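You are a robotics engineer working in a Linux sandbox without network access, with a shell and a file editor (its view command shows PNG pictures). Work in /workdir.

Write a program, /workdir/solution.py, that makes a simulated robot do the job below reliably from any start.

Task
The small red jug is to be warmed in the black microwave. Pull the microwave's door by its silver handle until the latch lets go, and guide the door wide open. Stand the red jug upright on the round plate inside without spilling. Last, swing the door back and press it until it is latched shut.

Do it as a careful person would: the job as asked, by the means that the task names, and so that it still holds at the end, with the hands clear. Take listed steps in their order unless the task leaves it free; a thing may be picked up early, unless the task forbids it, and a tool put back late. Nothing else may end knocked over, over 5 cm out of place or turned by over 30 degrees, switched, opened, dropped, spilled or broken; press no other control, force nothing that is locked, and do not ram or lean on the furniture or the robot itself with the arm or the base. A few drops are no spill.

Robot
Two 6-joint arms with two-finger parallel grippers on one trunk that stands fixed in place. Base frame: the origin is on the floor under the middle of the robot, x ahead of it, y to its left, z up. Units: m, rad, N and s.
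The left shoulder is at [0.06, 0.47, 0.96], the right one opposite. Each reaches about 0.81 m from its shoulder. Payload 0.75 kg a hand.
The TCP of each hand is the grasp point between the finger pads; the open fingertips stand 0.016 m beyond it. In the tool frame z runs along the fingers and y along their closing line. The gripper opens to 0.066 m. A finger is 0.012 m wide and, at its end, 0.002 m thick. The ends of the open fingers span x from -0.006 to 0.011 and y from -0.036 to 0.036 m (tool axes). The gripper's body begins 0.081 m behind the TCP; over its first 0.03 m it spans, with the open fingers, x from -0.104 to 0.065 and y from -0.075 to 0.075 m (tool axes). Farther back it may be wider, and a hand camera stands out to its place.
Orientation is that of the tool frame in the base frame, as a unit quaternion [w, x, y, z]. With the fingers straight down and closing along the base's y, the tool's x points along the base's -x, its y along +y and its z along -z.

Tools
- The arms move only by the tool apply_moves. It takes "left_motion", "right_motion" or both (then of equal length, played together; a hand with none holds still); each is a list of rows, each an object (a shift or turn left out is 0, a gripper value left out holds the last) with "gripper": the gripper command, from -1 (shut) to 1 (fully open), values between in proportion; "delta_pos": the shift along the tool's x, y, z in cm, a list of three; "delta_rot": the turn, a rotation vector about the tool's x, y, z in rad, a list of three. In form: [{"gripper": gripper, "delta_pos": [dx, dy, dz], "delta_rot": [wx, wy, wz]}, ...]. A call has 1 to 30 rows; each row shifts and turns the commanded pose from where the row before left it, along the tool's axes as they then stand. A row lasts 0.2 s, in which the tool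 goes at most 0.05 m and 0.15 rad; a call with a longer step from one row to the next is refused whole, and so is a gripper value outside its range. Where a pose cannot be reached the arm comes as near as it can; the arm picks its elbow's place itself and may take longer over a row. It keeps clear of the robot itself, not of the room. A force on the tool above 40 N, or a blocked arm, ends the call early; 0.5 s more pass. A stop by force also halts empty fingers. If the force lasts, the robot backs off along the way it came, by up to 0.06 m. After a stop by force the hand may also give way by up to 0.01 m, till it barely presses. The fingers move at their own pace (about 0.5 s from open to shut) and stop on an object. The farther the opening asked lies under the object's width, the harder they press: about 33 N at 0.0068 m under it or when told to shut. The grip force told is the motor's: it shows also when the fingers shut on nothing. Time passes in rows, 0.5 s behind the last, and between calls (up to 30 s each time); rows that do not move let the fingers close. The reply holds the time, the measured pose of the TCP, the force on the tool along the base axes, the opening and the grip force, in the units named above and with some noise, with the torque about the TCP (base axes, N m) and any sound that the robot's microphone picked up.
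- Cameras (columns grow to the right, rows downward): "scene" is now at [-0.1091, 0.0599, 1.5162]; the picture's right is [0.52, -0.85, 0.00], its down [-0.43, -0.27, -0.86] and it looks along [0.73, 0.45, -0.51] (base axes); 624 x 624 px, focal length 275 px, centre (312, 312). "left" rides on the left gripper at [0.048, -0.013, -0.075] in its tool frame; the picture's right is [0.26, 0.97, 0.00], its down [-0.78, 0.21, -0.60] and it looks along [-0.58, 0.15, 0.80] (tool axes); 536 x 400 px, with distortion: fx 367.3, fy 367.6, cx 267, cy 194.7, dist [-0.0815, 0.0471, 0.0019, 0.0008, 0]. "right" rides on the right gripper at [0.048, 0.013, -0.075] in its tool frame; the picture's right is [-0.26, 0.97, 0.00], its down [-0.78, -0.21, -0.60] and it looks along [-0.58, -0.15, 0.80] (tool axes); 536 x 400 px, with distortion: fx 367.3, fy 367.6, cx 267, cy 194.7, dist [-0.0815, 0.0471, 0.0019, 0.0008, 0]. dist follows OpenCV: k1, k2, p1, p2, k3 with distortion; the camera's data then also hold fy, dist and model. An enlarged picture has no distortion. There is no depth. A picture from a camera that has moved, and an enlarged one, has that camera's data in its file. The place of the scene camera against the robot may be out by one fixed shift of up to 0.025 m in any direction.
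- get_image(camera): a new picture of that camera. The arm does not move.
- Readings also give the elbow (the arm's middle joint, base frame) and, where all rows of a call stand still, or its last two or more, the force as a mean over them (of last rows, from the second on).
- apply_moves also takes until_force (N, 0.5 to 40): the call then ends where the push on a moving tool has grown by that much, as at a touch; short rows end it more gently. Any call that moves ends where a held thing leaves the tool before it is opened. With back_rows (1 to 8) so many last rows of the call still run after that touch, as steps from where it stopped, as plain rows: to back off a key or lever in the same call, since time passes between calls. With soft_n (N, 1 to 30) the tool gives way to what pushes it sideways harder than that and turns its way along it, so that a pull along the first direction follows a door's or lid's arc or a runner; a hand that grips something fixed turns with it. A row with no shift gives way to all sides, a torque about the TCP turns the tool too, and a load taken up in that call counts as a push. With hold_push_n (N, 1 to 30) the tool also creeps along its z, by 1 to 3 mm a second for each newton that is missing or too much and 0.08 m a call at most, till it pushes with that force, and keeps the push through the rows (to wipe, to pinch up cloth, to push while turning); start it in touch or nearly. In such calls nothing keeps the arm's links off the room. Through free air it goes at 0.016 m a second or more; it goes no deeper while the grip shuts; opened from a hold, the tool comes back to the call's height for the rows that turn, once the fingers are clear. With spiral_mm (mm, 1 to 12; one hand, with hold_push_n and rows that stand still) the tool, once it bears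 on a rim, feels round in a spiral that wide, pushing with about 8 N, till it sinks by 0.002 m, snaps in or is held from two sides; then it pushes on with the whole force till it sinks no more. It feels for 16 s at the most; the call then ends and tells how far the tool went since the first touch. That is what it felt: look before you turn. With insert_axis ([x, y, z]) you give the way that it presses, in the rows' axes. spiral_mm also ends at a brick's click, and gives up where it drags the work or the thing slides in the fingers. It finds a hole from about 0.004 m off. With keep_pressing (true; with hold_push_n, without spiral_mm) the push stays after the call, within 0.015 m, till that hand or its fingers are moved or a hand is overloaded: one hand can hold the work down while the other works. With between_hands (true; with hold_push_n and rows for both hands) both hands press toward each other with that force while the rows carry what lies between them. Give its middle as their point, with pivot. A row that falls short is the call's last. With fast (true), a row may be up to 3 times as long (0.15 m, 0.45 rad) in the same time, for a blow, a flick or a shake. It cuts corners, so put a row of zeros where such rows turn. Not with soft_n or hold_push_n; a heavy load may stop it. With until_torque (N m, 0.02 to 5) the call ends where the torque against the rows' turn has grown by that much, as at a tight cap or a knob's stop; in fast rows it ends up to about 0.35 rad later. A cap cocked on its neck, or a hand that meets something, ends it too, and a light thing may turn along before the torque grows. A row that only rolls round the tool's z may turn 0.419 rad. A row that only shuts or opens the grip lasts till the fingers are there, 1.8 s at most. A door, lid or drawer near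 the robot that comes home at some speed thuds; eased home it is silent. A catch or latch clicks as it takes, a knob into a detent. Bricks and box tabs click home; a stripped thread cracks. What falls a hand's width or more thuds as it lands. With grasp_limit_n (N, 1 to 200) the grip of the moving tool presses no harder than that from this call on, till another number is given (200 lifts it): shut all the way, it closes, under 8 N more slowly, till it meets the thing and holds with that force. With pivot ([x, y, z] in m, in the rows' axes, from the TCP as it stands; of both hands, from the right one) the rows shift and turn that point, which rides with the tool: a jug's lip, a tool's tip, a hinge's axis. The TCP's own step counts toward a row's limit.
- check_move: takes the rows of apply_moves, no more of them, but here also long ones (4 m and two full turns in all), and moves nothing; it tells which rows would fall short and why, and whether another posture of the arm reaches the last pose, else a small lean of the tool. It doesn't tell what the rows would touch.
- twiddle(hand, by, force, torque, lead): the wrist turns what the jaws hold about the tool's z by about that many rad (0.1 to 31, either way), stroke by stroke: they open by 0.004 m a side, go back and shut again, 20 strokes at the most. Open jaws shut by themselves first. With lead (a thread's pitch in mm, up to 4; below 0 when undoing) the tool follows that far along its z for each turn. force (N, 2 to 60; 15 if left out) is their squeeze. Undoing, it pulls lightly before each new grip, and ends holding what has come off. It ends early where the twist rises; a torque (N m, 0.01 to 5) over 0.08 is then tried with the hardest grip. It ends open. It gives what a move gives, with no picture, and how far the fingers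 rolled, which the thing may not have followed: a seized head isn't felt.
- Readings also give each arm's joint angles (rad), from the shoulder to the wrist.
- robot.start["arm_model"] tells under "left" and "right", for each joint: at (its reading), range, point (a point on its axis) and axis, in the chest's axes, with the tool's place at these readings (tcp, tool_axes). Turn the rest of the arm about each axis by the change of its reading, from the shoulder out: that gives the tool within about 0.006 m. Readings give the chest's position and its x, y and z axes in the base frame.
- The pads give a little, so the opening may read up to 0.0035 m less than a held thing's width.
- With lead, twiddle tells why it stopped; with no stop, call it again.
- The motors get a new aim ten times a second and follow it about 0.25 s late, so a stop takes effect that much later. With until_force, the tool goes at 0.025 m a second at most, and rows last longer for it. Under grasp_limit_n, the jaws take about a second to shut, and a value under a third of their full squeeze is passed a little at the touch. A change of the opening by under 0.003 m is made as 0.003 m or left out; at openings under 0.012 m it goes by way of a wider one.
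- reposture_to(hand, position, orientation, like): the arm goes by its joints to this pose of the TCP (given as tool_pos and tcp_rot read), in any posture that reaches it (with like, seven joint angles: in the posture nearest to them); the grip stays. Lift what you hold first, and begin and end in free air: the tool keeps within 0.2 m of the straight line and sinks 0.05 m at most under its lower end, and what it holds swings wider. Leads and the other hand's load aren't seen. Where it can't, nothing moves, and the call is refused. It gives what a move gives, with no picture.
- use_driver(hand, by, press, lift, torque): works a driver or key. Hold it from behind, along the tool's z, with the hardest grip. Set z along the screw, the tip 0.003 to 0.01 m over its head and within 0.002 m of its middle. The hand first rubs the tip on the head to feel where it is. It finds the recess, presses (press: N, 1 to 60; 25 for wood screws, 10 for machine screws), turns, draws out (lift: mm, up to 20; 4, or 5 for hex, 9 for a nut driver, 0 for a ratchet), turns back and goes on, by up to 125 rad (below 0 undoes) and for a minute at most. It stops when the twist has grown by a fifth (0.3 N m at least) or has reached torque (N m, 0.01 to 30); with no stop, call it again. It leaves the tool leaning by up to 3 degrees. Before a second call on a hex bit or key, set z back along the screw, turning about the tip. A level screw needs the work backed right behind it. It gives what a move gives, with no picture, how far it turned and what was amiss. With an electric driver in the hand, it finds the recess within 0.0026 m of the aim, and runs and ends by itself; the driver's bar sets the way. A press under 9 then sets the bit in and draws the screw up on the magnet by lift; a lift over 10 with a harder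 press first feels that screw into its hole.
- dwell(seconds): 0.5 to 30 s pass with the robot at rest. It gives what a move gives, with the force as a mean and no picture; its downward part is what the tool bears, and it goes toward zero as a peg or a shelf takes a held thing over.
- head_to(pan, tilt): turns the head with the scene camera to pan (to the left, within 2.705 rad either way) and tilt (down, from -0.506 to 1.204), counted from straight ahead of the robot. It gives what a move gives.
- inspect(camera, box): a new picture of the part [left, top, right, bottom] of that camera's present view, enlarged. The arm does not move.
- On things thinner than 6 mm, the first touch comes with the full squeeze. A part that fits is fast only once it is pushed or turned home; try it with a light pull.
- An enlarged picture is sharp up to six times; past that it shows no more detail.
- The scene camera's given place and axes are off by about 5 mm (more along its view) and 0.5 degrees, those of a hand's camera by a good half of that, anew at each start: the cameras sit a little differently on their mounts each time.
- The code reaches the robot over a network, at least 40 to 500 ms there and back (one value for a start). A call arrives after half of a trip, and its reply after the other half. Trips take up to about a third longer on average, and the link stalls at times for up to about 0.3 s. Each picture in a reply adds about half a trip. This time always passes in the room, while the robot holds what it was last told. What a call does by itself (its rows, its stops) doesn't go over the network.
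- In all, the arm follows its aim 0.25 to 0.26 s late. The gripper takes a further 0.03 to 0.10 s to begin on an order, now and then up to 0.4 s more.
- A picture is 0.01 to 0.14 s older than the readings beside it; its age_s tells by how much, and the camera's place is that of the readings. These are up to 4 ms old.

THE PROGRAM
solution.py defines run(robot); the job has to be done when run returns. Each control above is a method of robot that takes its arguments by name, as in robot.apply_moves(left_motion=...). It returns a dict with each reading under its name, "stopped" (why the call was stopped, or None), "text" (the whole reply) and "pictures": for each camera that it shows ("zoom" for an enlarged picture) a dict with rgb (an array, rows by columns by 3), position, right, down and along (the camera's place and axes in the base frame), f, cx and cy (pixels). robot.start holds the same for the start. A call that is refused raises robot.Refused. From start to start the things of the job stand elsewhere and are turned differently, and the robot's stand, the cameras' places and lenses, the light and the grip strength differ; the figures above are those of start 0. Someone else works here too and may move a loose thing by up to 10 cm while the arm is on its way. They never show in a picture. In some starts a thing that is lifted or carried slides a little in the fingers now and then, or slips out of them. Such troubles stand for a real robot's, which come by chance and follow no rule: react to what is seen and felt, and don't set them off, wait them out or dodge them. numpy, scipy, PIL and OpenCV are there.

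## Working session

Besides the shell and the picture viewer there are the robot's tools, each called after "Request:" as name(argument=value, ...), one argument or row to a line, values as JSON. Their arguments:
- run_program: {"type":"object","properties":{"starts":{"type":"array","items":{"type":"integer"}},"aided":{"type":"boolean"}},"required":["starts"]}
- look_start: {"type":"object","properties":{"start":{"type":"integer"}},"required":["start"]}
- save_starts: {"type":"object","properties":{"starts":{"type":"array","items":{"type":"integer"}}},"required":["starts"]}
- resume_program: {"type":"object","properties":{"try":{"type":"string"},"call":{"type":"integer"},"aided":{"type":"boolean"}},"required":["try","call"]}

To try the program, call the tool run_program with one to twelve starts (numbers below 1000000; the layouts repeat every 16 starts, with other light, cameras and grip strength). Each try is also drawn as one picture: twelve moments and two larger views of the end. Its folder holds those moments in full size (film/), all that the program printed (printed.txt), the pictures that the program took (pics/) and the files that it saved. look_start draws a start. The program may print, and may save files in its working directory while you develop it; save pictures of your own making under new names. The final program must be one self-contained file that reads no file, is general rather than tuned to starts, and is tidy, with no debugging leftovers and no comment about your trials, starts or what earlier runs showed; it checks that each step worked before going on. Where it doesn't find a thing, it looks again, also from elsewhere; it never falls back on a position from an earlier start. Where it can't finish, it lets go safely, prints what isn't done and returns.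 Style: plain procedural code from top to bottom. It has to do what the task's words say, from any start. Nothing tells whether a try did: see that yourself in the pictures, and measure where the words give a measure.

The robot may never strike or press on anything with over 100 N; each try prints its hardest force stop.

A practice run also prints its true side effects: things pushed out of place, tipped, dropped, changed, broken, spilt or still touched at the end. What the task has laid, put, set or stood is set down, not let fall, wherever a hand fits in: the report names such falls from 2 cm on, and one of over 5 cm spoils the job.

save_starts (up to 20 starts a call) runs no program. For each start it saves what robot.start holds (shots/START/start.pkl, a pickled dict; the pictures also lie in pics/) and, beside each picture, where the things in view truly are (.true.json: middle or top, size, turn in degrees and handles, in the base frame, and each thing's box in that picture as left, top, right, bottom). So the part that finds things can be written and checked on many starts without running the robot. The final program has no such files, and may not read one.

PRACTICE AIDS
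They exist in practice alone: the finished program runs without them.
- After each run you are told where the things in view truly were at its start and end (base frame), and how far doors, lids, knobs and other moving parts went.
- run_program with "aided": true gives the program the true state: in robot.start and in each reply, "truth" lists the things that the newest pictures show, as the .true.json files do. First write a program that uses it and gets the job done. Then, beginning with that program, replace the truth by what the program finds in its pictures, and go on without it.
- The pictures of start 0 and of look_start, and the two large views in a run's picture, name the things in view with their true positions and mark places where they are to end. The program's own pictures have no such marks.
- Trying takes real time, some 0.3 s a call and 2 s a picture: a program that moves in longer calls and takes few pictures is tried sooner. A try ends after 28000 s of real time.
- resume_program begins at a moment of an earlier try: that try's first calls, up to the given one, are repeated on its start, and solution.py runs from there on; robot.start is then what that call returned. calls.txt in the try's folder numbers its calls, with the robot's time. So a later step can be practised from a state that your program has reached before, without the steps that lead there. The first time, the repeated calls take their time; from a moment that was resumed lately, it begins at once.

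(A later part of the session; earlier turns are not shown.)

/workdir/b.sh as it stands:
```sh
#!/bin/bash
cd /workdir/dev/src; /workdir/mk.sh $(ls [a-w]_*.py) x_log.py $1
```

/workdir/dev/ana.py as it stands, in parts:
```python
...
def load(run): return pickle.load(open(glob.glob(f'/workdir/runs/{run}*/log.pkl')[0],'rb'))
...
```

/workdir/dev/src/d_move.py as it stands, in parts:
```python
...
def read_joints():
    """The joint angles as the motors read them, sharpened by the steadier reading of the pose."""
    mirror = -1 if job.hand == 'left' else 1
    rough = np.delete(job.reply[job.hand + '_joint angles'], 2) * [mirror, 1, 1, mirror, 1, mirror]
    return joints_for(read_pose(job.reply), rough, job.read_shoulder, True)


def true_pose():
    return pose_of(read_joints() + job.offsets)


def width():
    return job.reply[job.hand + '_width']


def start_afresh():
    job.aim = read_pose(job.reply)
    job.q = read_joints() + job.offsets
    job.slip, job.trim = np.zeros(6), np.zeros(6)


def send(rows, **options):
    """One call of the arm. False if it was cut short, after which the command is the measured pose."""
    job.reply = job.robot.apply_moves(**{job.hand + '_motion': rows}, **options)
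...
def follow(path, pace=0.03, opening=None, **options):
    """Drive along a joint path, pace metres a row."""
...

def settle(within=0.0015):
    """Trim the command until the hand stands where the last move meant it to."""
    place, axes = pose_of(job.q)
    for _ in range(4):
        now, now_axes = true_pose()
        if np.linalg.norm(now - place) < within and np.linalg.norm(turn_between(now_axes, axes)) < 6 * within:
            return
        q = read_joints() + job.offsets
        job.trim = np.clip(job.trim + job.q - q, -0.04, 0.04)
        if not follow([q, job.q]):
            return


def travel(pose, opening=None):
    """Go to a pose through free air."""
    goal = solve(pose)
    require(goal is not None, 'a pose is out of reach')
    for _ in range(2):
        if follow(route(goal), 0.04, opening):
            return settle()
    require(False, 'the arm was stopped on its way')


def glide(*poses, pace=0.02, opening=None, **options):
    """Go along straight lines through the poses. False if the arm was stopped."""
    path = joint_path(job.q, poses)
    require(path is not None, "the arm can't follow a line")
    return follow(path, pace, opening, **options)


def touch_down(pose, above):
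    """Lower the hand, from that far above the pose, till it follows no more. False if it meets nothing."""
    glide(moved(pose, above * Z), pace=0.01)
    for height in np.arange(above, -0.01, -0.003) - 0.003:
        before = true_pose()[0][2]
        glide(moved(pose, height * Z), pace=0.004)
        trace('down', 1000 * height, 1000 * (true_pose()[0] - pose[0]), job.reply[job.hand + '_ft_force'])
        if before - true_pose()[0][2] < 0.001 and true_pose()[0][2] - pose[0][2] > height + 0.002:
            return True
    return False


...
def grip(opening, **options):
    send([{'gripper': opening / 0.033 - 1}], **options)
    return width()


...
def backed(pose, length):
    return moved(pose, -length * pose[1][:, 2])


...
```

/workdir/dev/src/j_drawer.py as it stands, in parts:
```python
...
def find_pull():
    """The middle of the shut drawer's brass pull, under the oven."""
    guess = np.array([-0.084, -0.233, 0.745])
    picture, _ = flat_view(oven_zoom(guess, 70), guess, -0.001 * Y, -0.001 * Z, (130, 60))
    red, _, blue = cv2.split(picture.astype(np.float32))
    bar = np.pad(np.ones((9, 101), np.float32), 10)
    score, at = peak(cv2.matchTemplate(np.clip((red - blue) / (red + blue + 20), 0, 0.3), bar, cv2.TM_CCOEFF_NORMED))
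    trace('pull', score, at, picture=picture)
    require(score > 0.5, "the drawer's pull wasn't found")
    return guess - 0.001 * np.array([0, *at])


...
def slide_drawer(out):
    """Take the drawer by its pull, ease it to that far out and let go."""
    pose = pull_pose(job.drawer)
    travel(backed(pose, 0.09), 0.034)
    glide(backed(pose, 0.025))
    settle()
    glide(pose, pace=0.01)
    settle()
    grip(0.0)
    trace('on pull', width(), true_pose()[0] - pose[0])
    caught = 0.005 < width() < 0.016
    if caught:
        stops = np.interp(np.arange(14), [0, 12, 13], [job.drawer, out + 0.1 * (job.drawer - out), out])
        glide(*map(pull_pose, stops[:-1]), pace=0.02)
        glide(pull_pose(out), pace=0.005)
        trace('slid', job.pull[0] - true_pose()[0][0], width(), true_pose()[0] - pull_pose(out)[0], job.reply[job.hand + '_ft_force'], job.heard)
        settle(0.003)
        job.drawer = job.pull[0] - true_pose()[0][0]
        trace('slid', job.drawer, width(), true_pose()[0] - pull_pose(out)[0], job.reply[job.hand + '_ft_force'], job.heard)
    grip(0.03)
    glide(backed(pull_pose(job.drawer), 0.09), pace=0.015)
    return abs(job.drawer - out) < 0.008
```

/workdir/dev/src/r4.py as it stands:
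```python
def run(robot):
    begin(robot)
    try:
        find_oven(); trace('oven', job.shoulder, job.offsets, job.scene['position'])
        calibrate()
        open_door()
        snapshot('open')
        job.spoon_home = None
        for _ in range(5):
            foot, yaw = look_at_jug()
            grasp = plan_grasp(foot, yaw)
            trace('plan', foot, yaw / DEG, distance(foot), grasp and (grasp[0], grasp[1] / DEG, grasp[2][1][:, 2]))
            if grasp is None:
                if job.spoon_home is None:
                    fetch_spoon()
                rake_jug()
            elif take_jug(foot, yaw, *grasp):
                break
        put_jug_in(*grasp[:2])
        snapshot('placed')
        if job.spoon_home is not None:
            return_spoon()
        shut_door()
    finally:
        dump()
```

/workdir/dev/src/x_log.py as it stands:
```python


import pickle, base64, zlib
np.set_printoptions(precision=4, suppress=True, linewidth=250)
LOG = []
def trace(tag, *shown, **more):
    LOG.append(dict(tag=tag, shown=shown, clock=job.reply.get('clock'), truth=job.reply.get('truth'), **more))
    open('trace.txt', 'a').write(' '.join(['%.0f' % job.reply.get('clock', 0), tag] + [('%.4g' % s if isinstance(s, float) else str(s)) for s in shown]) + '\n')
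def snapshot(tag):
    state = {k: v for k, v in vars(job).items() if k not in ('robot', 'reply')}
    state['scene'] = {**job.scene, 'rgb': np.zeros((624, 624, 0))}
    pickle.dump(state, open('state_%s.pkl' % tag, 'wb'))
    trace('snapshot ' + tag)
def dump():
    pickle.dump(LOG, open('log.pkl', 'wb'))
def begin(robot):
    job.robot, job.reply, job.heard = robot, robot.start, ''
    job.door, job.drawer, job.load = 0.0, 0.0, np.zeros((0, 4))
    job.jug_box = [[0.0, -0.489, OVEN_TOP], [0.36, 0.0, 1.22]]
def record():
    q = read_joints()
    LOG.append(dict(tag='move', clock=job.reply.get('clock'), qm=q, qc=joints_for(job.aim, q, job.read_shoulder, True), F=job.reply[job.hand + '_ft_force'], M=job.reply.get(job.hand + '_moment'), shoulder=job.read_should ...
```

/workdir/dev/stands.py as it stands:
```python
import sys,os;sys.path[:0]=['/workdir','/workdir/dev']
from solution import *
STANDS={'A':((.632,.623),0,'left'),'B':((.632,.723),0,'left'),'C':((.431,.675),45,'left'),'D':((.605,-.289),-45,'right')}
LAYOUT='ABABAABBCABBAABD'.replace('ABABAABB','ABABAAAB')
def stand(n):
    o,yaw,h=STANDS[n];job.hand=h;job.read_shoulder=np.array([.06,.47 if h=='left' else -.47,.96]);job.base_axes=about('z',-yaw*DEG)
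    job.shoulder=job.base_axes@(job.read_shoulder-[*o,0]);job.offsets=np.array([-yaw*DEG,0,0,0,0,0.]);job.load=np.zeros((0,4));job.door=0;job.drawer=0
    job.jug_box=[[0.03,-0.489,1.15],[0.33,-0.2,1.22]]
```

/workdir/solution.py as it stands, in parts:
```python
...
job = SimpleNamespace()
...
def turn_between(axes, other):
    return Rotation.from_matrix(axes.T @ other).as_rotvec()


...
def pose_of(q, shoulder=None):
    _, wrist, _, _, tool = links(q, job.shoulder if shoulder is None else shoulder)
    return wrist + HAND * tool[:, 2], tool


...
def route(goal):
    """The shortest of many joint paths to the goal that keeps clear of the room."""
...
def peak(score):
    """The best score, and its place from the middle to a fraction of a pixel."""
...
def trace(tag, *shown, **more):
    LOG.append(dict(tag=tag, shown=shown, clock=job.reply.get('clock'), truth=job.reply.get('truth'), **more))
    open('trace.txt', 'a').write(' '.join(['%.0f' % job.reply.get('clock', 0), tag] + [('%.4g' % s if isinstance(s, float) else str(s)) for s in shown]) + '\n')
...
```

View /workdir/m.png

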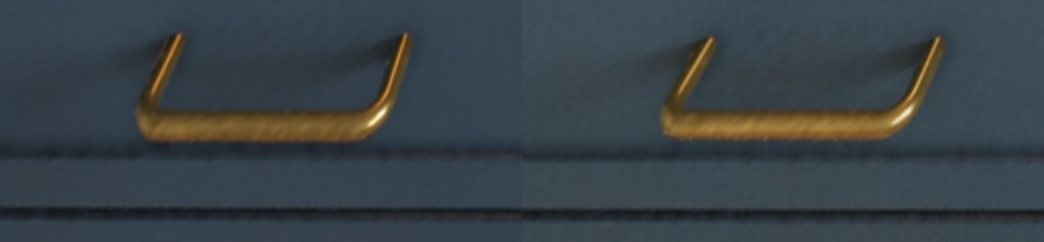

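View /workdir/runs/021_start17/film.png

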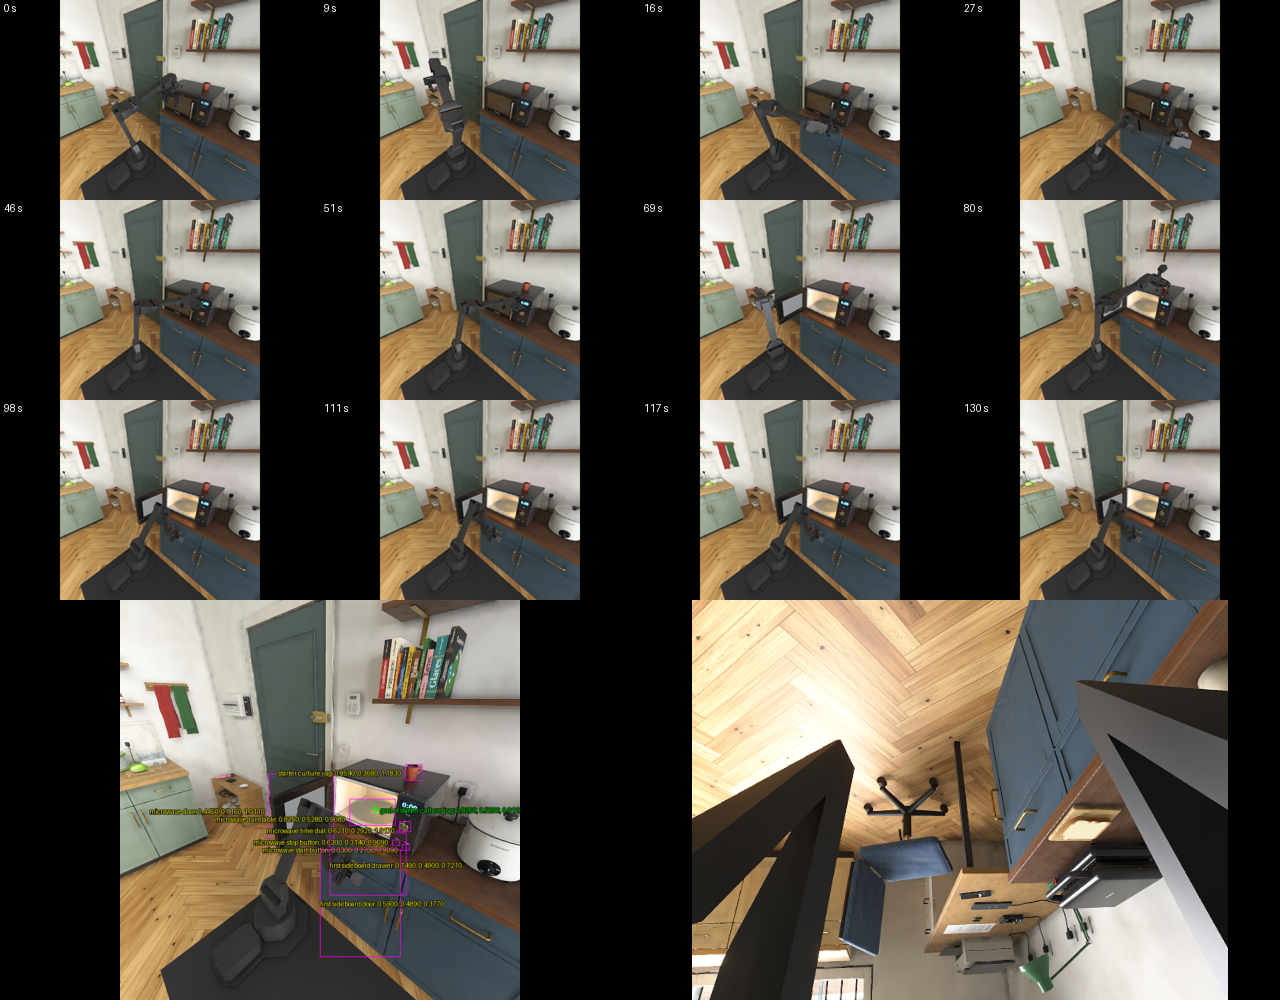

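```bash
cd /workdir/dev/src; python - <<'E'
s=open('j_drawer.py').read()
s=s.replace("""    bar = np.pad(np.ones((9, 101), np.float32), 10)
    score, at = peak(cv2.matchTemplate(np.clip((red - blue) / (red + blue + 20), 0, 0.3), bar, cv2.TM_CCOEFF_NORMED))
""","""    bar = np.pad(np.full((13, 121), 1 / (13 * 121), np.float32), 10)
    score, at = peak(cv2.matchTemplate(np.clip(4 * (red - blue) / (red + blue + 20), 0, 1), bar, cv2.TM_CCOEFF))
""").replace("score > 0.5","score > 0.3")
s=s.replace("""    glide(backed(pose, 0.025))
    settle()
    glide(pose, pace=0.01)
    settle()
    grip(0.0)
    trace('on pull', width(), true_pose()[0] - pose[0])
    caught = 0.005 < width() < 0.016
    if caught:
""","""    if reach(backed(pose, 0.03), pace=0.015) and reach(pose, pace=0.008) and 0.005 < grip(0.0) < 0.016:
        trace('on pull', width(), true_pose()[0] - pose[0])
""")
open('j_drawer.py','w').write(s)
s=open('d_move.py').read()
a=s.index('def settle');b=s.index('def travel')
s=s[:a]+'''def settle(within=0.0015):
    """Trim the command until the hand stands where the last move meant it to. False if it is held up."""
    place, axes = pose_of(job.q)
    for attempt in range(5):
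        now, now_axes = true_pose()
        miss = max(np.linalg.norm(now - place), np.linalg.norm(turn_between(now_axes, axes)) / 6)
        if miss < within or attempt == 4:
            break
        q = read_joints() + job.offsets
        job.trim = np.clip(job.trim + np.clip(job.q - q, -0.012, 0.012), -0.035, 0.035)
        if not follow([q, job.q]):
            return False
    trace('settle', attempt, 1000 * miss, np.degrees(job.trim))
    return miss < 0.005


'''+s[b:]
s=s.replace('''    for _ in range(2):
        if follow(route(goal), 0.04, opening):
            return settle()
''','''    job.trim = np.zeros(6)
    for _ in range(3):
        if follow(route(goal), 0.04, opening):
            return settle(0.004)
''')
s=s.replace('''def touch_down''','''def reach(*poses, **options):
    return glide(*poses, **options) and settle()


def touch_down''')
open('d_move.py','w').write(s)
E
/workdir/b.sh r4.py; cd /workdir; python - <<'E'
import pickle,cv2,numpy as np
from solution import peak
for s in (16,17):
  for l in pickle.load(open(f'runs/021_start{s}/log.pkl','rb')):
    if l['tag']=='pull':
        red, _, blue = cv2.split(l['picture'].astype(np.float32))
        bar = np.pad(np.full((13, 121), 1 / (13 * 121), np.float32), 10)
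        print(peak(cv2.matchTemplate(np.clip(4 * (red - blue) / (red + blue + 20), 0, 1), bar, cv2.TM_CCOEFF)))
E
```

```text
(np.float32(0.54201996), array([-1.2545,  2.4365]))
(np.float32(0.5517567), array([-0.3866,  2.0853]))
```

Request:
run_program(
  starts=[16,17],
  aided=true,
)

```text
start 16: the program crashed; ended at 350 s after 190 calls; force stops 0; side effects: best spoon was pushed out of place; sideboard drawer1 was changed; starter jug is still touched; starter jug does not stay where it was left; picture: runs/022_start16/film.png
truly, at the start (base frame, m): microwave door middle [0.646, 0.436, 1.011], turned to 0.0 degrees (shut 0.0, open 100.0); starter culture jug middle [0.81, 0.18, 1.183], turned 38.0 degrees
truly, at the end (base frame, m): microwave door middle [0.445, 0.613, 1.011], turned to 91.4 degrees (shut 0.0, open 100.0); starter culture jug middle [0.57, 0.408, 1.086], turned -46.0 degrees; microwave plate top [0.826, 0.428, 0.912], turned -90.0 degrees; microwave time dial middle [0.621, 0.192, 1.017], turned to -0.0 degrees (shut 0.0, open 330.0); microwave stop button middle [0.63, 0.214, 0.909], slid to -0.0 (shut 0.0, open 0.002); microwave start button middle [0.63, 0.17, 0.909], slid to -0.0 (shut 0.0, open 0.002); microwave turntable middle [0.826, 0.428, 0.908], turned to 0.0 degrees (shut 0.0, open 90.0); first sideboard drawer middle [0.515, 0.39, 0.721], slid to 0.2342 (shut 0.0, open 0.32); fork middle [0.495, 0.441, 0.696], turned -1.0 degrees; spoon middle [0.607, 0.103, 0.863], turned -23.0 degrees; fork middle [0.496, 0.49, 0.696], turned 0.0 degrees; spoon middle [0.495, 0.326, 0.698], turned 0.0 degrees; fork middle [0.496, 0.537, 0.696], turned 0.0 degrees; spoon middle [0.495, 0.276, 0.698],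 turned -1.0 degrees; fork middle [0.496, 0.583, 0.696], turned -1.0 degrees; spoon middle [0.497, 0.229, 0.698], turned 1.0 degrees
truly, parts that move: microwave door turns from 0 (shut) to 100 (open) degrees: 0 at the start, 0 to 91.9 on the way, 91.4 at the end; microwave time dial turns from 0 (shut) to 330 (open) degrees: -0 at the start, -0 to -0 on the way, -0 at the end; microwave stop button slides from 0 (shut) to 2 (open) mm: -0 at the start, -0 to -0 on the way, -0 at the end; microwave start button slides from 0 (shut) to 2 (open) mm: -0 at the start, -0 to -0 on the way, -0 at the end; microwave turntable turns from 0 (shut) to 90 (open) degrees: 0 at the start, 0 to 0 on the way, 0 at the end; rice cooker heat dial turns from 210 (shut) to 0 (open) degrees: 210 at the start, 210 to 210 on the way, 210 at the end; second sideboard drawer slides from 0 (shut) to 320 (open) mm: 0 at the start, 0 to 0 on the way, 0 at the end; first sideboard drawer slides from 0 (shut) to 320 (open) mm: 0 at the start, 0 to 234.3 on the way, 234.2 at the end
Traceback (most recent call last):
  File "solution.py", line 1204, in run
    put_jug_in(*grasp[:2])
    ~~~~~~~~~~^^^^^^^^^^^^
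  File "solution.py", line 922, in put_jug_in
    require(glide(*to_mouth, pace=0.015) and holds_jug(), 'the jug was lost on its way')
    ~~~~~~~^^^^^^^^^^^^^^^^^^^^^^^^^^^^^^^^^^^^^^^^^^^^^^^^^^^^^^^^^^^^^^^^^^^^^^^^^^^^^
  File "solution.py", line 20, in require
    raise RuntimeError(trouble)
RuntimeError: the jug was lost on its way

start 17: the program crashed; ended at 125 s after 61 calls; force stops 0; side effects: sideboard drawer1 was changed; picture: runs/022_start17/film.png
truly, at the start (base frame, m): microwave door middle [0.646, 0.536, 1.011], turned to 0.0 degrees (shut 0.0, open 100.0); starter culture jug middle [0.854, 0.368, 1.183], turned -21.0 degrees; microwave time dial middle [0.621, 0.292, 1.017], turned to -0.0 degrees (shut 0.0, open 330.0); microwave stop button middle [0.63, 0.314, 0.909], slid to -0.0 (shut 0.0, open 0.002); microwave start button middle [0.63, 0.27, 0.909], slid to -0.0 (shut 0.0, open 0.002)
truly, at the end (base frame, m): microwave door middle [0.445, 0.714, 1.011], turned to 91.6 degrees (shut 0.0, open 100.0); starter culture jug middle [0.854, 0.368, 1.183], turned -21.0 degrees; microwave plate top [0.826, 0.528, 0.912], turned -90.0 degrees; first sideboard drawer middle [0.553, 0.49, 0.721], slid to 0.1961 (shut 0.0, open 0.32); spoon middle [0.533, 0.426, 0.698], turned 0.0 degrees; spoon middle [0.533, 0.376, 0.698], turned -1.0 degrees; spoon middle [0.533, 0.473, 0.698], turned 1.0 degrees; spoon middle [0.535, 0.329, 0.698], turned 1.0 degrees; fork middle [0.533, 0.541, 0.696], turned -1.0 degrees; microwave stop button middle [0.63, 0.314, 0.909], slid to -0.0 (shut 0.0, open 0.002); fork middle [0.534, 0.59, 0.696], turned 0.0 degrees; microwave start button middle [0.63, 0.27, 0.909], slid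 to -0.0 (shut 0.0, open 0.002); fork middle [0.534, 0.637, 0.696], turned 0.0 degrees; microwave time dial middle [0.621, 0.292, 1.017], turned to -0.0 degrees (shut 0.0, open 330.0); fork middle [0.534, 0.684, 0.696], turned -1.0 degrees; microwave turntable middle [0.826, 0.528, 0.908], turned to 0.0 degrees (shut 0.0, open 90.0)
truly, parts that move: microwave door turns from 0 (shut) to 100 (open) degrees: 0 at the start, 0 to 91.9 on the way, 91.6 at the end; microwave time dial turns from 0 (shut) to 330 (open) degrees: -0 at the start, -0 to -0 on the way, -0 at the end; microwave stop button slides from 0 (shut) to 2 (open) mm: -0 at the start, -0 to -0 on the way, -0 at the end; microwave start button slides from 0 (shut) to 2 (open) mm: -0 at the start, -0 to -0 on the way, -0 at the end; rice cooker heat dial turns from 210 (shut) to 0 (open) degrees: 210 at the start, 210 to 210 on the way, 210 at the end; microwave turntable turns from 0 (shut) to 90 (open) degrees: 0 at the start, 0 to 0 on the way, 0 at the end; second sideboard drawer slides from 0 (shut) to 320 (open) mm: 0 at the start, 0 to 0 on the way, 0 at the end; first sideboard drawer slides from 0 (shut) to 320 (open) mm: 0 at the start, 0 to 236.1 on the way, 196.1 at the end
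Traceback (most recent call last):
  File "solution.py", line 1200, in run
    fetch_spoon()
    ~~~~~~~~~~~^^
  File "solution.py", line 1065, in fetch_spoon
    job.spoon_home = find_spoon((np.array([-job.drawer, -0.27, DRAWER_FLOOR]), 0.0), 108 * DEG)
                     ~~~~~~~~~~^^^^^^^^^^^^^^^^^^^^^^^^^^^^^^^^^^^^^^^^^^^^^^^^^^^^^^^^^^^^^^^^
  File "solution.py", line 1016, in find_spoon
    require(False, "no spoon was found")
    ~~~~~~~^^^^^^^^^^^^^^^^^^^^^^^^^^^^^
  File "solution.py", line 20, in require
    raise RuntimeError(trouble)
RuntimeError: no spoon was found
```

```bash
cd /workdir/runs; for s in 16 17; do echo == $s; sed -n '/snapshot open/,$p' 022_start$s/trace.txt | cut -c1-330; done
```

```text
== 16
103 snapshot open
103 jug [ 0.1607 -0.4533  1.15  ]
114 settle 3 1.278 [-0.173   1.9773 -1.8075 -0.0273  1.3897  0.0435]
114 jug [ 0.1607 -0.4533  1.15  ]
114 ahead [0.0006 0.0024 0.    ]
114 plan [ 0.1607 -0.4533  1.15  ] 36 0.7904 None
114 pull 0.5419922 [-1.2481  2.4312]
121 settle 1 1.974 [-0.4212  0.4746  0.5306 -0.6875  0.1602  0.6875]
127 settle 4 1.656 [-0.1724  0.1754  0.4931 -0.1961  0.256   0.5615]
134 settle 4 1.416 [-0.2138  0.222   0.6828 -0.5701 -0.1471  1.0917]
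135 on pull 0.0073 [0.0005 0.0006 0.0019]
140 slid 0.2221 0.0076 [0.0099 0.0008 0.0036] [18.9, 2.8, -10.0] 
144 settle 3 1.788 [-1.8135  1.4618  1.1727  0.3615  1.5128  0.4042]
144 slid 0.2316 0.0071 [ 0.0004 -0.0004  0.0017] [13.6, 8.9, 18.5] 
154 settle 2 2.338 [-0.3352  1.0909 -0.0123 -0.0565  0.6474 -0.2162]
154 spoon 0.6494078 [-0.2319 -0.2485  0.695 ] 1.5
154 snapshot drawer
158 settle 1 1.957 [-0.4587  0.6875 -0.1806  0.3536  0.5839 -0.1262]
164 settle 3 1.468 [-0.3603  0.5258  0.2445  0.9228  0.4174 -1.0219]
166 down 3 [ 2.4065 -0.8501  5.0658] [-7.4, 3.1, 6.8]
167 down 0 [ 2.9147 -0.9952  1.8527] [-9.3, 2.9, 8.3]
168 down -3 [ 3.0191 -1.0913  0.1441] [-9.9, 2.3, 11.9]
169 down -6 [ 4.1329 -1.0354  0.1297] [-11.5, 3.2, 14.9]
171 spoon gripped 0.009
185 carried 0.009
192 settle 4 2.496 [-0.405   1.4015  0.0157 -0.3358  0.384   0.3293]
195 down 6 [-1.1471  0.2658  4.1394] [7.0, -4.6, 0.9]
196 down 3 [-0.4343 -0.1262  1.4338] [16.5, -11.2, 4.1]
197 down -8.674e-16 [-0.404  -0.5187 -0.28  ] [13.5, -9.7, 3.4]
198 down -3 [ 0.5073 -0.706  -1.3039] [22.5, -15.5, 8.3]
199 down -6 [ 0.4611 -0.7031 -1.3284] [20.5, -14.8, 11.8]
203 snapshot staged
206 settle 1 2.533 [-0.0391  0.6875  0.4155 -0.5068  0.1765  0.0758]
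206 spoon 0.75475526 [-0.1182 -0.4799  0.86  ] -23.5
212 settle 2 3.038 [-0.3514  0.7164  0.5019  0.246   0.5102 -0.6792]
219 settle 4 1.314 [-0.4993  0.5871  0.5853  0.2561  0.1687 -0.3979]
219 behind [-0.0003  0.      0.0012]
221 spoon gripped 0.0118
227 raised 0.0118 (array([-0.2484, -0.4249,  0.9229]), array([[-0.2531,  0.399 ,  0.8813],
       [ 0.1215,  0.9169, -0.3802],
       [-0.9598,  0.0108, -0.2805]]))
227 snapshot armed
227 jug [ 0.1607 -0.4533  1.15  ]
227 stroke 0.7904 0.7964 0.66 1 12.88 -0.05635
233 settle 1 3.448 [-0.0855  0.6875 -0.3273 -0.6875  0.4619  0.6875]
233 jug [ 0.1604 -0.4536  1.15  ]
239 settle 1 1.923 [-0.3154  1.0665 -0.0517  0.     -0.0797  0.    ]
239 lane (array([ 0.04  , -0.4676,  1.1908]), array([[-0.3566,  0.4645,  0.8106],
       [ 0.1897,  0.8855, -0.424 ],
       [-0.9148,  0.0026, -0.404 ]]))
246 sweep (array([ 0.024 , -0.3557,  1.1834]), array([[-0.382 ,  0.3322,  0.8624],
       [ 0.1312,  0.9432, -0.3052],
       [-0.9148, -0.0034, -0.4039]]))
253 swept (array([-0.0303, -0.2606,  1.1844]), array([[-0.3993,  0.2074,  0.8931],
       [ 0.0762,  0.9782, -0.1931],
       [-0.9137, -0.0091, -0.4064]]))
260 jug [ 0.1645 -0.2958  1.15  ]
260 stroke 0.7478 0.7538 0.66 1 9.122 0.04958
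264 settle 2 2.526 [-0.658   1.2675 -0.4118  0.2015  0.1001 -0.1511]
264 jug [ 0.1654 -0.2954  1.15  ]
270 settle 1 1.477 [-0.5422  0.8679  0.2758  0.7292 -0.54   -0.4551]
270 lane (array([ 0.0429, -0.3526,  1.1916]), array([[-0.3846,  0.312 ,  0.8687],
       [ 0.1275,  0.9501, -0.2847],
       [-0.9142,  0.0013, -0.4052]]))
276 sweep (array([ 0.0263, -0.251 ,  1.1828]), array([[-0.3977,  0.1715,  0.9013],
       [ 0.0696,  0.9852, -0.1568],
       [-0.9149,  0.0004, -0.4037]]))
281 swept (array([-0.0205, -0.1909,  1.1826]), array([[-0.4024,  0.0823,  0.9118],
       [ 0.0298,  0.9966, -0.0768],
       [-0.915 , -0.0037, -0.4035]]))
288 jug [ 0.0862 -0.1765  1.15  ]
294 settle 1 1.382 [-0.6652  0.555   0.0533 -0.4967  0.3647 -0.2838]
303 settle 4 1.995 [-0.4108  0.5965  0.033  -0.1831  0.1422 -0.0599]
305 laid 0.0118 [0.0016 0.0003 0.0022]
309 snapshot raked
309 jug [ 0.0862 -0.1765  1.15  ]
316 settle 2 1.27 [-1.2439  1.3642 -0.8035  1.3751  0.5896 -0.6422]
316 jug [ 0.0862 -0.1765  1.15  ]
316 ahead [0.0011 0.0027 0.    ]
316 plan [ 0.0862 -0.1765  1.15  ] 300 0.6556 (0.04, 21.0, array([ 0.8909, -0.2791, -0.3584]))
321 settle 2 1.322 [-1.1321  0.9923 -0.4524  1.3751  0.121  -0.7484]
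321 ahead [0.0002 0.0039 0.    ]
329 settle 4 2.672 [-1.0073  0.673   0.1768  1.0402 -0.2538 -0.2409]
336 settle 4 2.386 [-1.0311  0.8496 -0.6392  1.5198  0.0555 -0.7831]
336 at jug [-0.0009 -0.0021  0.0006]
339 gripped 0.0487 [-0.0019 -0.0022  0.0037]
341 lifted 0.0487 [-0.0062  0.0015  0.0124]
341 carry [ 0.194 -0.195  0.912] [-0.075 -0.195  0.968]
350 cut None ["left hand out of reach, approached as far as the arm can: row 2 (row 2: the arm can't take that pose from this posture; short by 0.008 m and 0.0 rad)"] 14 [-0.0926  0.1172  2.2276  0.     -0.4075  0.    ] [-0.1005 -0.1139  2.0064 -0.0439  0.0426  0.0494]
== 17
70 snapshot open
70 jug [ 0.2103 -0.3482  1.15  ]
81 settle 1 2.57 [-0.1975 -0.6875  0.6669 -0.2598 -0.1723 -0.0482]
81 jug [ 0.2103 -0.3482  1.15  ]
81 ahead [-0.007  -0.0002  0.    ]
81 plan [ 0.2103 -0.3482  1.15  ] 339 0.7943 None
81 pull 0.55226904 [-0.3803  2.0705]
89 settle 1 1.893 [-0.5922 -0.4741  0.4991  0.1201 -0.5681 -0.6779]
93 settle 1 1.101 [-0.3217 -0.1617  0.2005  0.6421 -0.3797 -1.0216]
95 settle 0 1.131 [-0.3217 -0.1617  0.2005  0.6421 -0.3797 -1.0216]
96 on pull 0.0066 [ 0.0016  0.0008 -0.0004]
102 slid 0.2194 0.0073 [0.0126 0.0007 0.0027] [19.2, -7.6, -16.1] 
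107 settle 4 3.596 [ 0.284   1.2758  1.516  -1.9863  0.5665  1.7286]
107 slid 0.2298 0.0071 [0.0022 0.0013 0.0025] [12.2, -6.0, 26.8] 
117 settle 1 0.7891 [-0.4276 -0.3567  0.4176 -0.2665 -0.2267 -0.0052]
117 spoon -0.0011947431 [-0.2286 -0.2548  0.695 ] -9
120 settle 1 1.447 [-0.476  -0.4055  0.4215 -0.4004 -0.2346 -0.0632]
120 spoon 0.3299709 [-0.2113 -0.2828  0.695 ] -9
124 settle 1 1.182 [-0.5796 -0.1155  0.1299 -0.3337  0.2013 -0.1476]
124 spoon -0.0011947431 [-0.2286 -0.2548  0.695 ] -9
```

View /workdir/runs/022_start16/film.png

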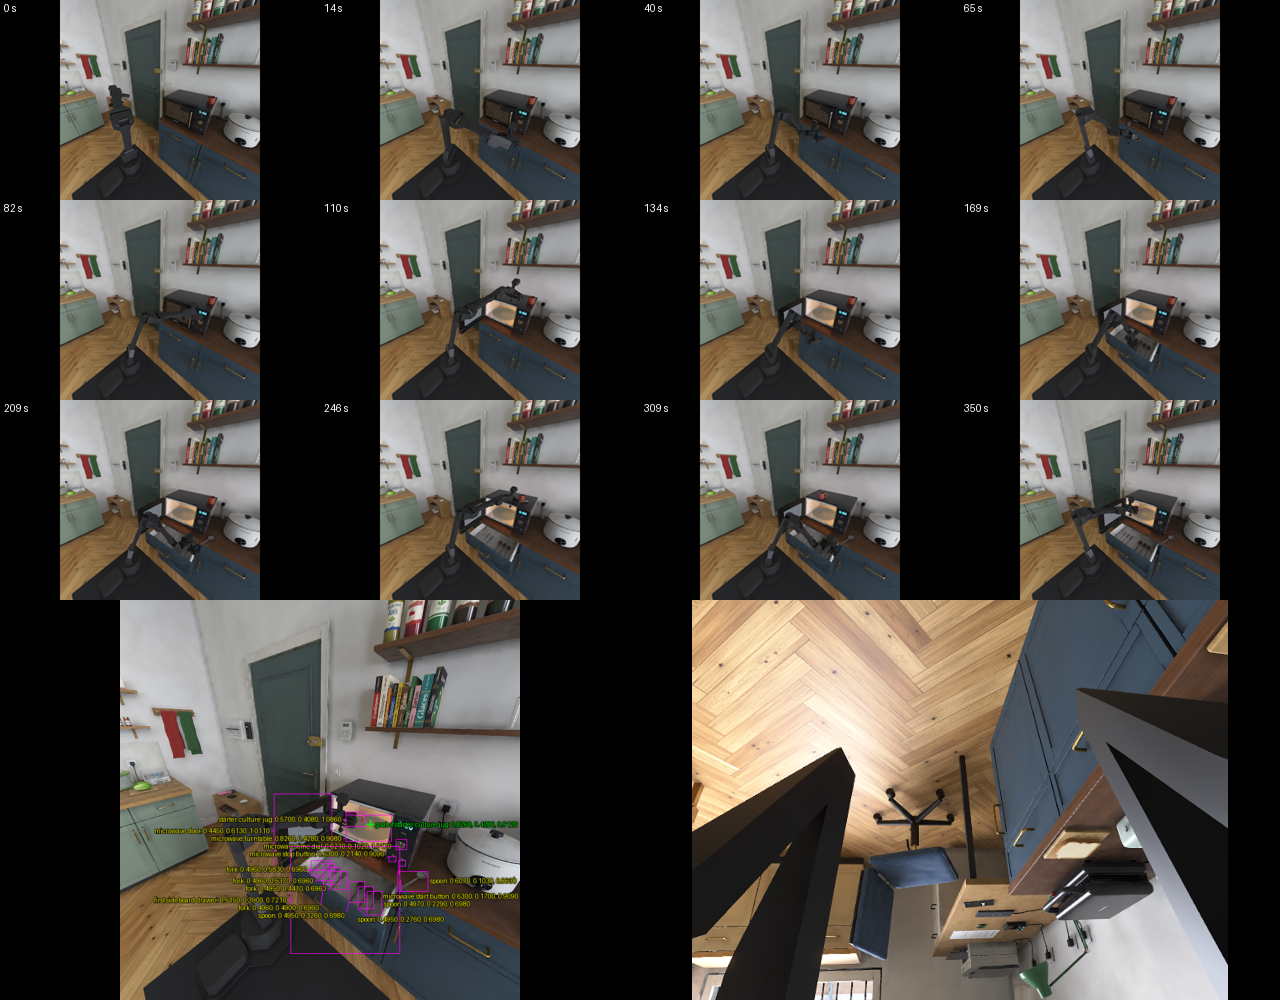

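```bash
cd /workdir; cat > dev/show.py <<'E'
# show.py RUN cols size tag[,tag..] [from:to] -> m.png
import sys,pickle,cv2,numpy as np
L=[]
for r in sys.argv[1].split(','): L+=pickle.load(open(f'/workdir/runs/{r}/log.pkl','rb'))
cols,size=int(sys.argv[2]),int(sys.argv[3]);tags=sys.argv[4].split(',')
P=[l for l in L if l['tag'] in tags and 'cam' in l]
if len(sys.argv)>5: P=P[slice(*[int(x) if x else None for x in sys.argv[5].split(':')])]
T=[]
for l in P:
    im=l['cam']['rgb'];t=np.zeros((size,size,3),np.uint8);h=int(size*im.shape[0]/im.shape[1]);t[:h]=cv2.resize(im,(size,h),interpolation=cv2.INTER_AREA)
    cv2.putText(t,'%s %.0f'%(l['tag'],l['clock']),(4,16),0,.5,(255,255,0),1);T.append(t)
while len(T)%cols: T.append(T[0]*0)
cv2.imwrite('/workdir/m.png',np.vstack([np.hstack(T[k:k+cols]) for k in range(0,len(T),cols)])[...,::-1])
E
python dev/show.py 022_start16 3 520 lane,sweep,swept
```

```text
(no output)
```

View /workdir/m.png

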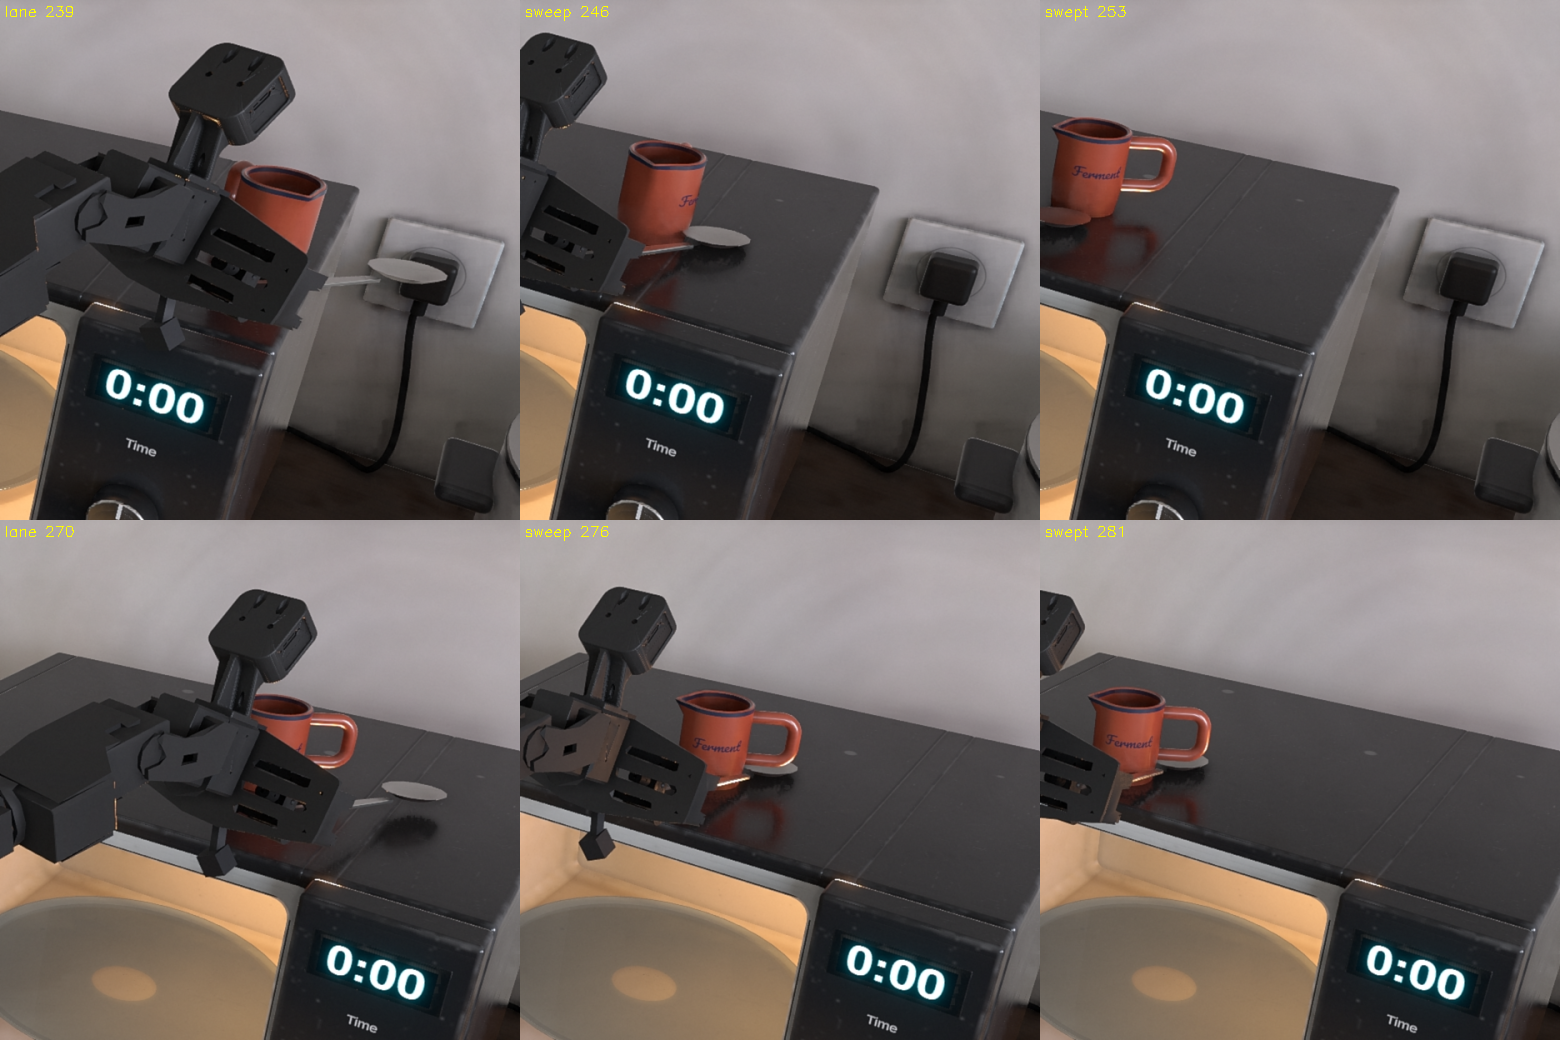

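```bash
cd /workdir; python - <<'E'
import pickle,numpy as np,sys
sys.path.insert(0,'dev')
from stands import *
np.set_printoptions(precision=2,suppress=True,linewidth=200)
L=pickle.load(open('runs/022_start17/log.pkl','rb'))
for l in L:
    if l['clock']<92: continue
    if l['tag']=='move':
        p,A=pose_of(l['qm'],l['shoulder']);pc,Ac=pose_of(l['qc'],l['shoulder'])
        print('%.1f'%l['clock'],(p-[.632,.723,0])*1000,'lead',(pc-p)*1000,np.degrees(l['qc']-l['qm']),'q',l['qm'],l['F'])
    else:
        d=[t for t in l.get('truth') or [] if 'drawer' in t['name']]
        print('   ',l['tag'],d and d[0].get('centre'))
E
python dev/show.py 022_start17,022_start16 3 520 spoon
```

```text
92.9 [-103.8 -228.1  756.5] lead [ 3.08 -3.31  1.82] [-0.26 -0.01 -0.39  0.78 -0.03 -1.4 ] q [ 0.05  0.6   2.2  -0.02 -0.5   1.63] [-10.9, -1.2, 7.5]
    settle [0.749, 0.49, 0.721]
94.7 [ -80.6 -226.4  737.8] lead [ 2.9  -4.01  1.55] [-0.36  0.   -0.4   0.64  0.09 -1.35] q [ 0.05  0.69  2.09 -0.02 -0.48  1.62] [-10.6, -1.0, 5.7]
    settle [0.749, 0.49, 0.721]
96.1 [ -79.7 -226.3  737.8] lead [ 2.   -4.11  1.55] [-0.54 -0.03 -0.16 -0.3  -0.21 -0.33] q [ 0.05  0.7   2.09 -0.   -0.48  1.61] [-13.2, -1.5, 7.4]
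    on pull [0.749, 0.49, 0.721]
99.7 [-281.6 -229.6  744. ] lead [-8.13 -1.77  3.22] [-0.18 -1.39  1.48 -0.92  0.3   1.15] q [0.08 0.33 2.5  0.06 0.09 1.58] [18.4, -2.9, -19.0]
102.0 [-302.9 -230.2  744.7] lead [-10.28  -1.38   2.34] [ 0.02 -1.26  1.41 -1.27  0.92  1.74] q [0.08 0.3  2.53 0.02 0.14 1.62] [19.2, -7.6, -16.1]
    slid [0.529, 0.49, 0.721]
103.2 [-309.9 -230.4  745. ] lead [-11.21  -1.44   0.66] [ 0.3  -0.87  1.5  -3.31  0.53  3.52] q [0.08 0.3  2.54 0.04 0.16 1.6 ] [18.3, -5.3, -12.7]
104.7 [-312.3 -230.4  745. ] lead [-20.5   -1.67  -8.6 ] [ 0.43  1.25  1.61 -3.07  0.59  3.14] q [0.08 0.29 2.55 0.02 0.16 1.62] [18.1, -9.8, 17.1]
105.8 [-312.5 -230.7  745. ] lead [-23.62  -1.57 -11.07] [ 0.41  1.82  1.65 -2.01  0.77  1.89] q [ 0.09  0.29  2.55 -0.01  0.15  1.66] [17.3, -10.7, 23.8]
107.0 [-313.3 -230.   744.7] lead [-25.87  -3.23 -13.2 ] [ 0.19  2.38  1.53 -2.72  1.11  2.58] q [ 0.09  0.29  2.55 -0.01  0.15  1.66] [12.2, -6.0, 26.8]
    settle [0.519, 0.49, 0.721]
    slid [0.519, 0.49, 0.721]
108.4 [-322.9 -229.1  739.4] lead [-16.27  -4.13  -7.9 ] [-0.26  1.42  1.17 -2.44  0.31  1.86] q [ 0.1   0.31  2.56 -0.02  0.16  1.67] [2.1, -4.5, 18.4]
111.5 [-342.  -234.7  820.5] lead [ 4.44 -2.91  6.33] [-0.41 -1.42 -0.16 -0.91  0.14  0.72] q [ 0.1  -0.07  2.59 -0.04  0.55  1.69] [-1.6, 0.5, -11.1]
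115.3 [-166.4 -267.2  851.9] lead [ 2.1  -5.77  2.65] [-0.58 -0.22 -0.31 -0.47 -0.03 -0.21] q [-0.02  0.56  1.5  -0.03  1.43 -0.01] [-17.2, 0.8, 0.7]
116.7 [-168.2 -271.1  852.7] lead [ 2.64 -5.78 15.69] [-0.62 -2.51  0.48 -0.39 -0.39 -0.05] q [-0.03  0.56  1.51 -0.03  1.43 -0.01] [19.5, -0.2, -3.7]
    settle [0.553, 0.49, 0.721]
    spoon [0.553, 0.49, 0.721]
119.1 [-160.9 -236.6  832.3] lead [ 3.98 -2.88  2.54] [-0.33 -0.28 -0.31 -0.2  -0.43  0.14] q [ 0.04  0.61  1.49 -0.01  1.39  0.05] [-14.5, -0.7, 3.7]
120.3 [-161.7 -240.1  834.1] lead [ 3.88 -7.77 15.76] [-0.66 -2.44  0.43 -0.91 -0.34 -0.06] q [ 0.04  0.6   1.5  -0.01  1.39  0.05] [19.0, 1.2, -3.3]
    settle [0.553, 0.49, 0.721]
    spoon [0.553, 0.49, 0.721]
122.7 [-160.  -295.5  833. ] lead [ 2.07 -7.34  2.76] [-0.73 -0.05 -0.6  -0.53  0.26 -0.35] q [-0.08  0.61  1.48 -0.05  1.39 -0.06] [-16.2, 2.4, 1.3]
123.9 [-161.7 -301.4  833.5] lead [ 1.28 -6.58  7.66] [-0.55 -1.02 -0.02 -0.71  0.1   0.1 ] q [-0.09  0.61  1.48 -0.05  1.4  -0.07] [-5.7, 1.0, -2.1]
    settle [0.553, 0.49, 0.721]
    spoon [0.553, 0.49, 0.721]
```

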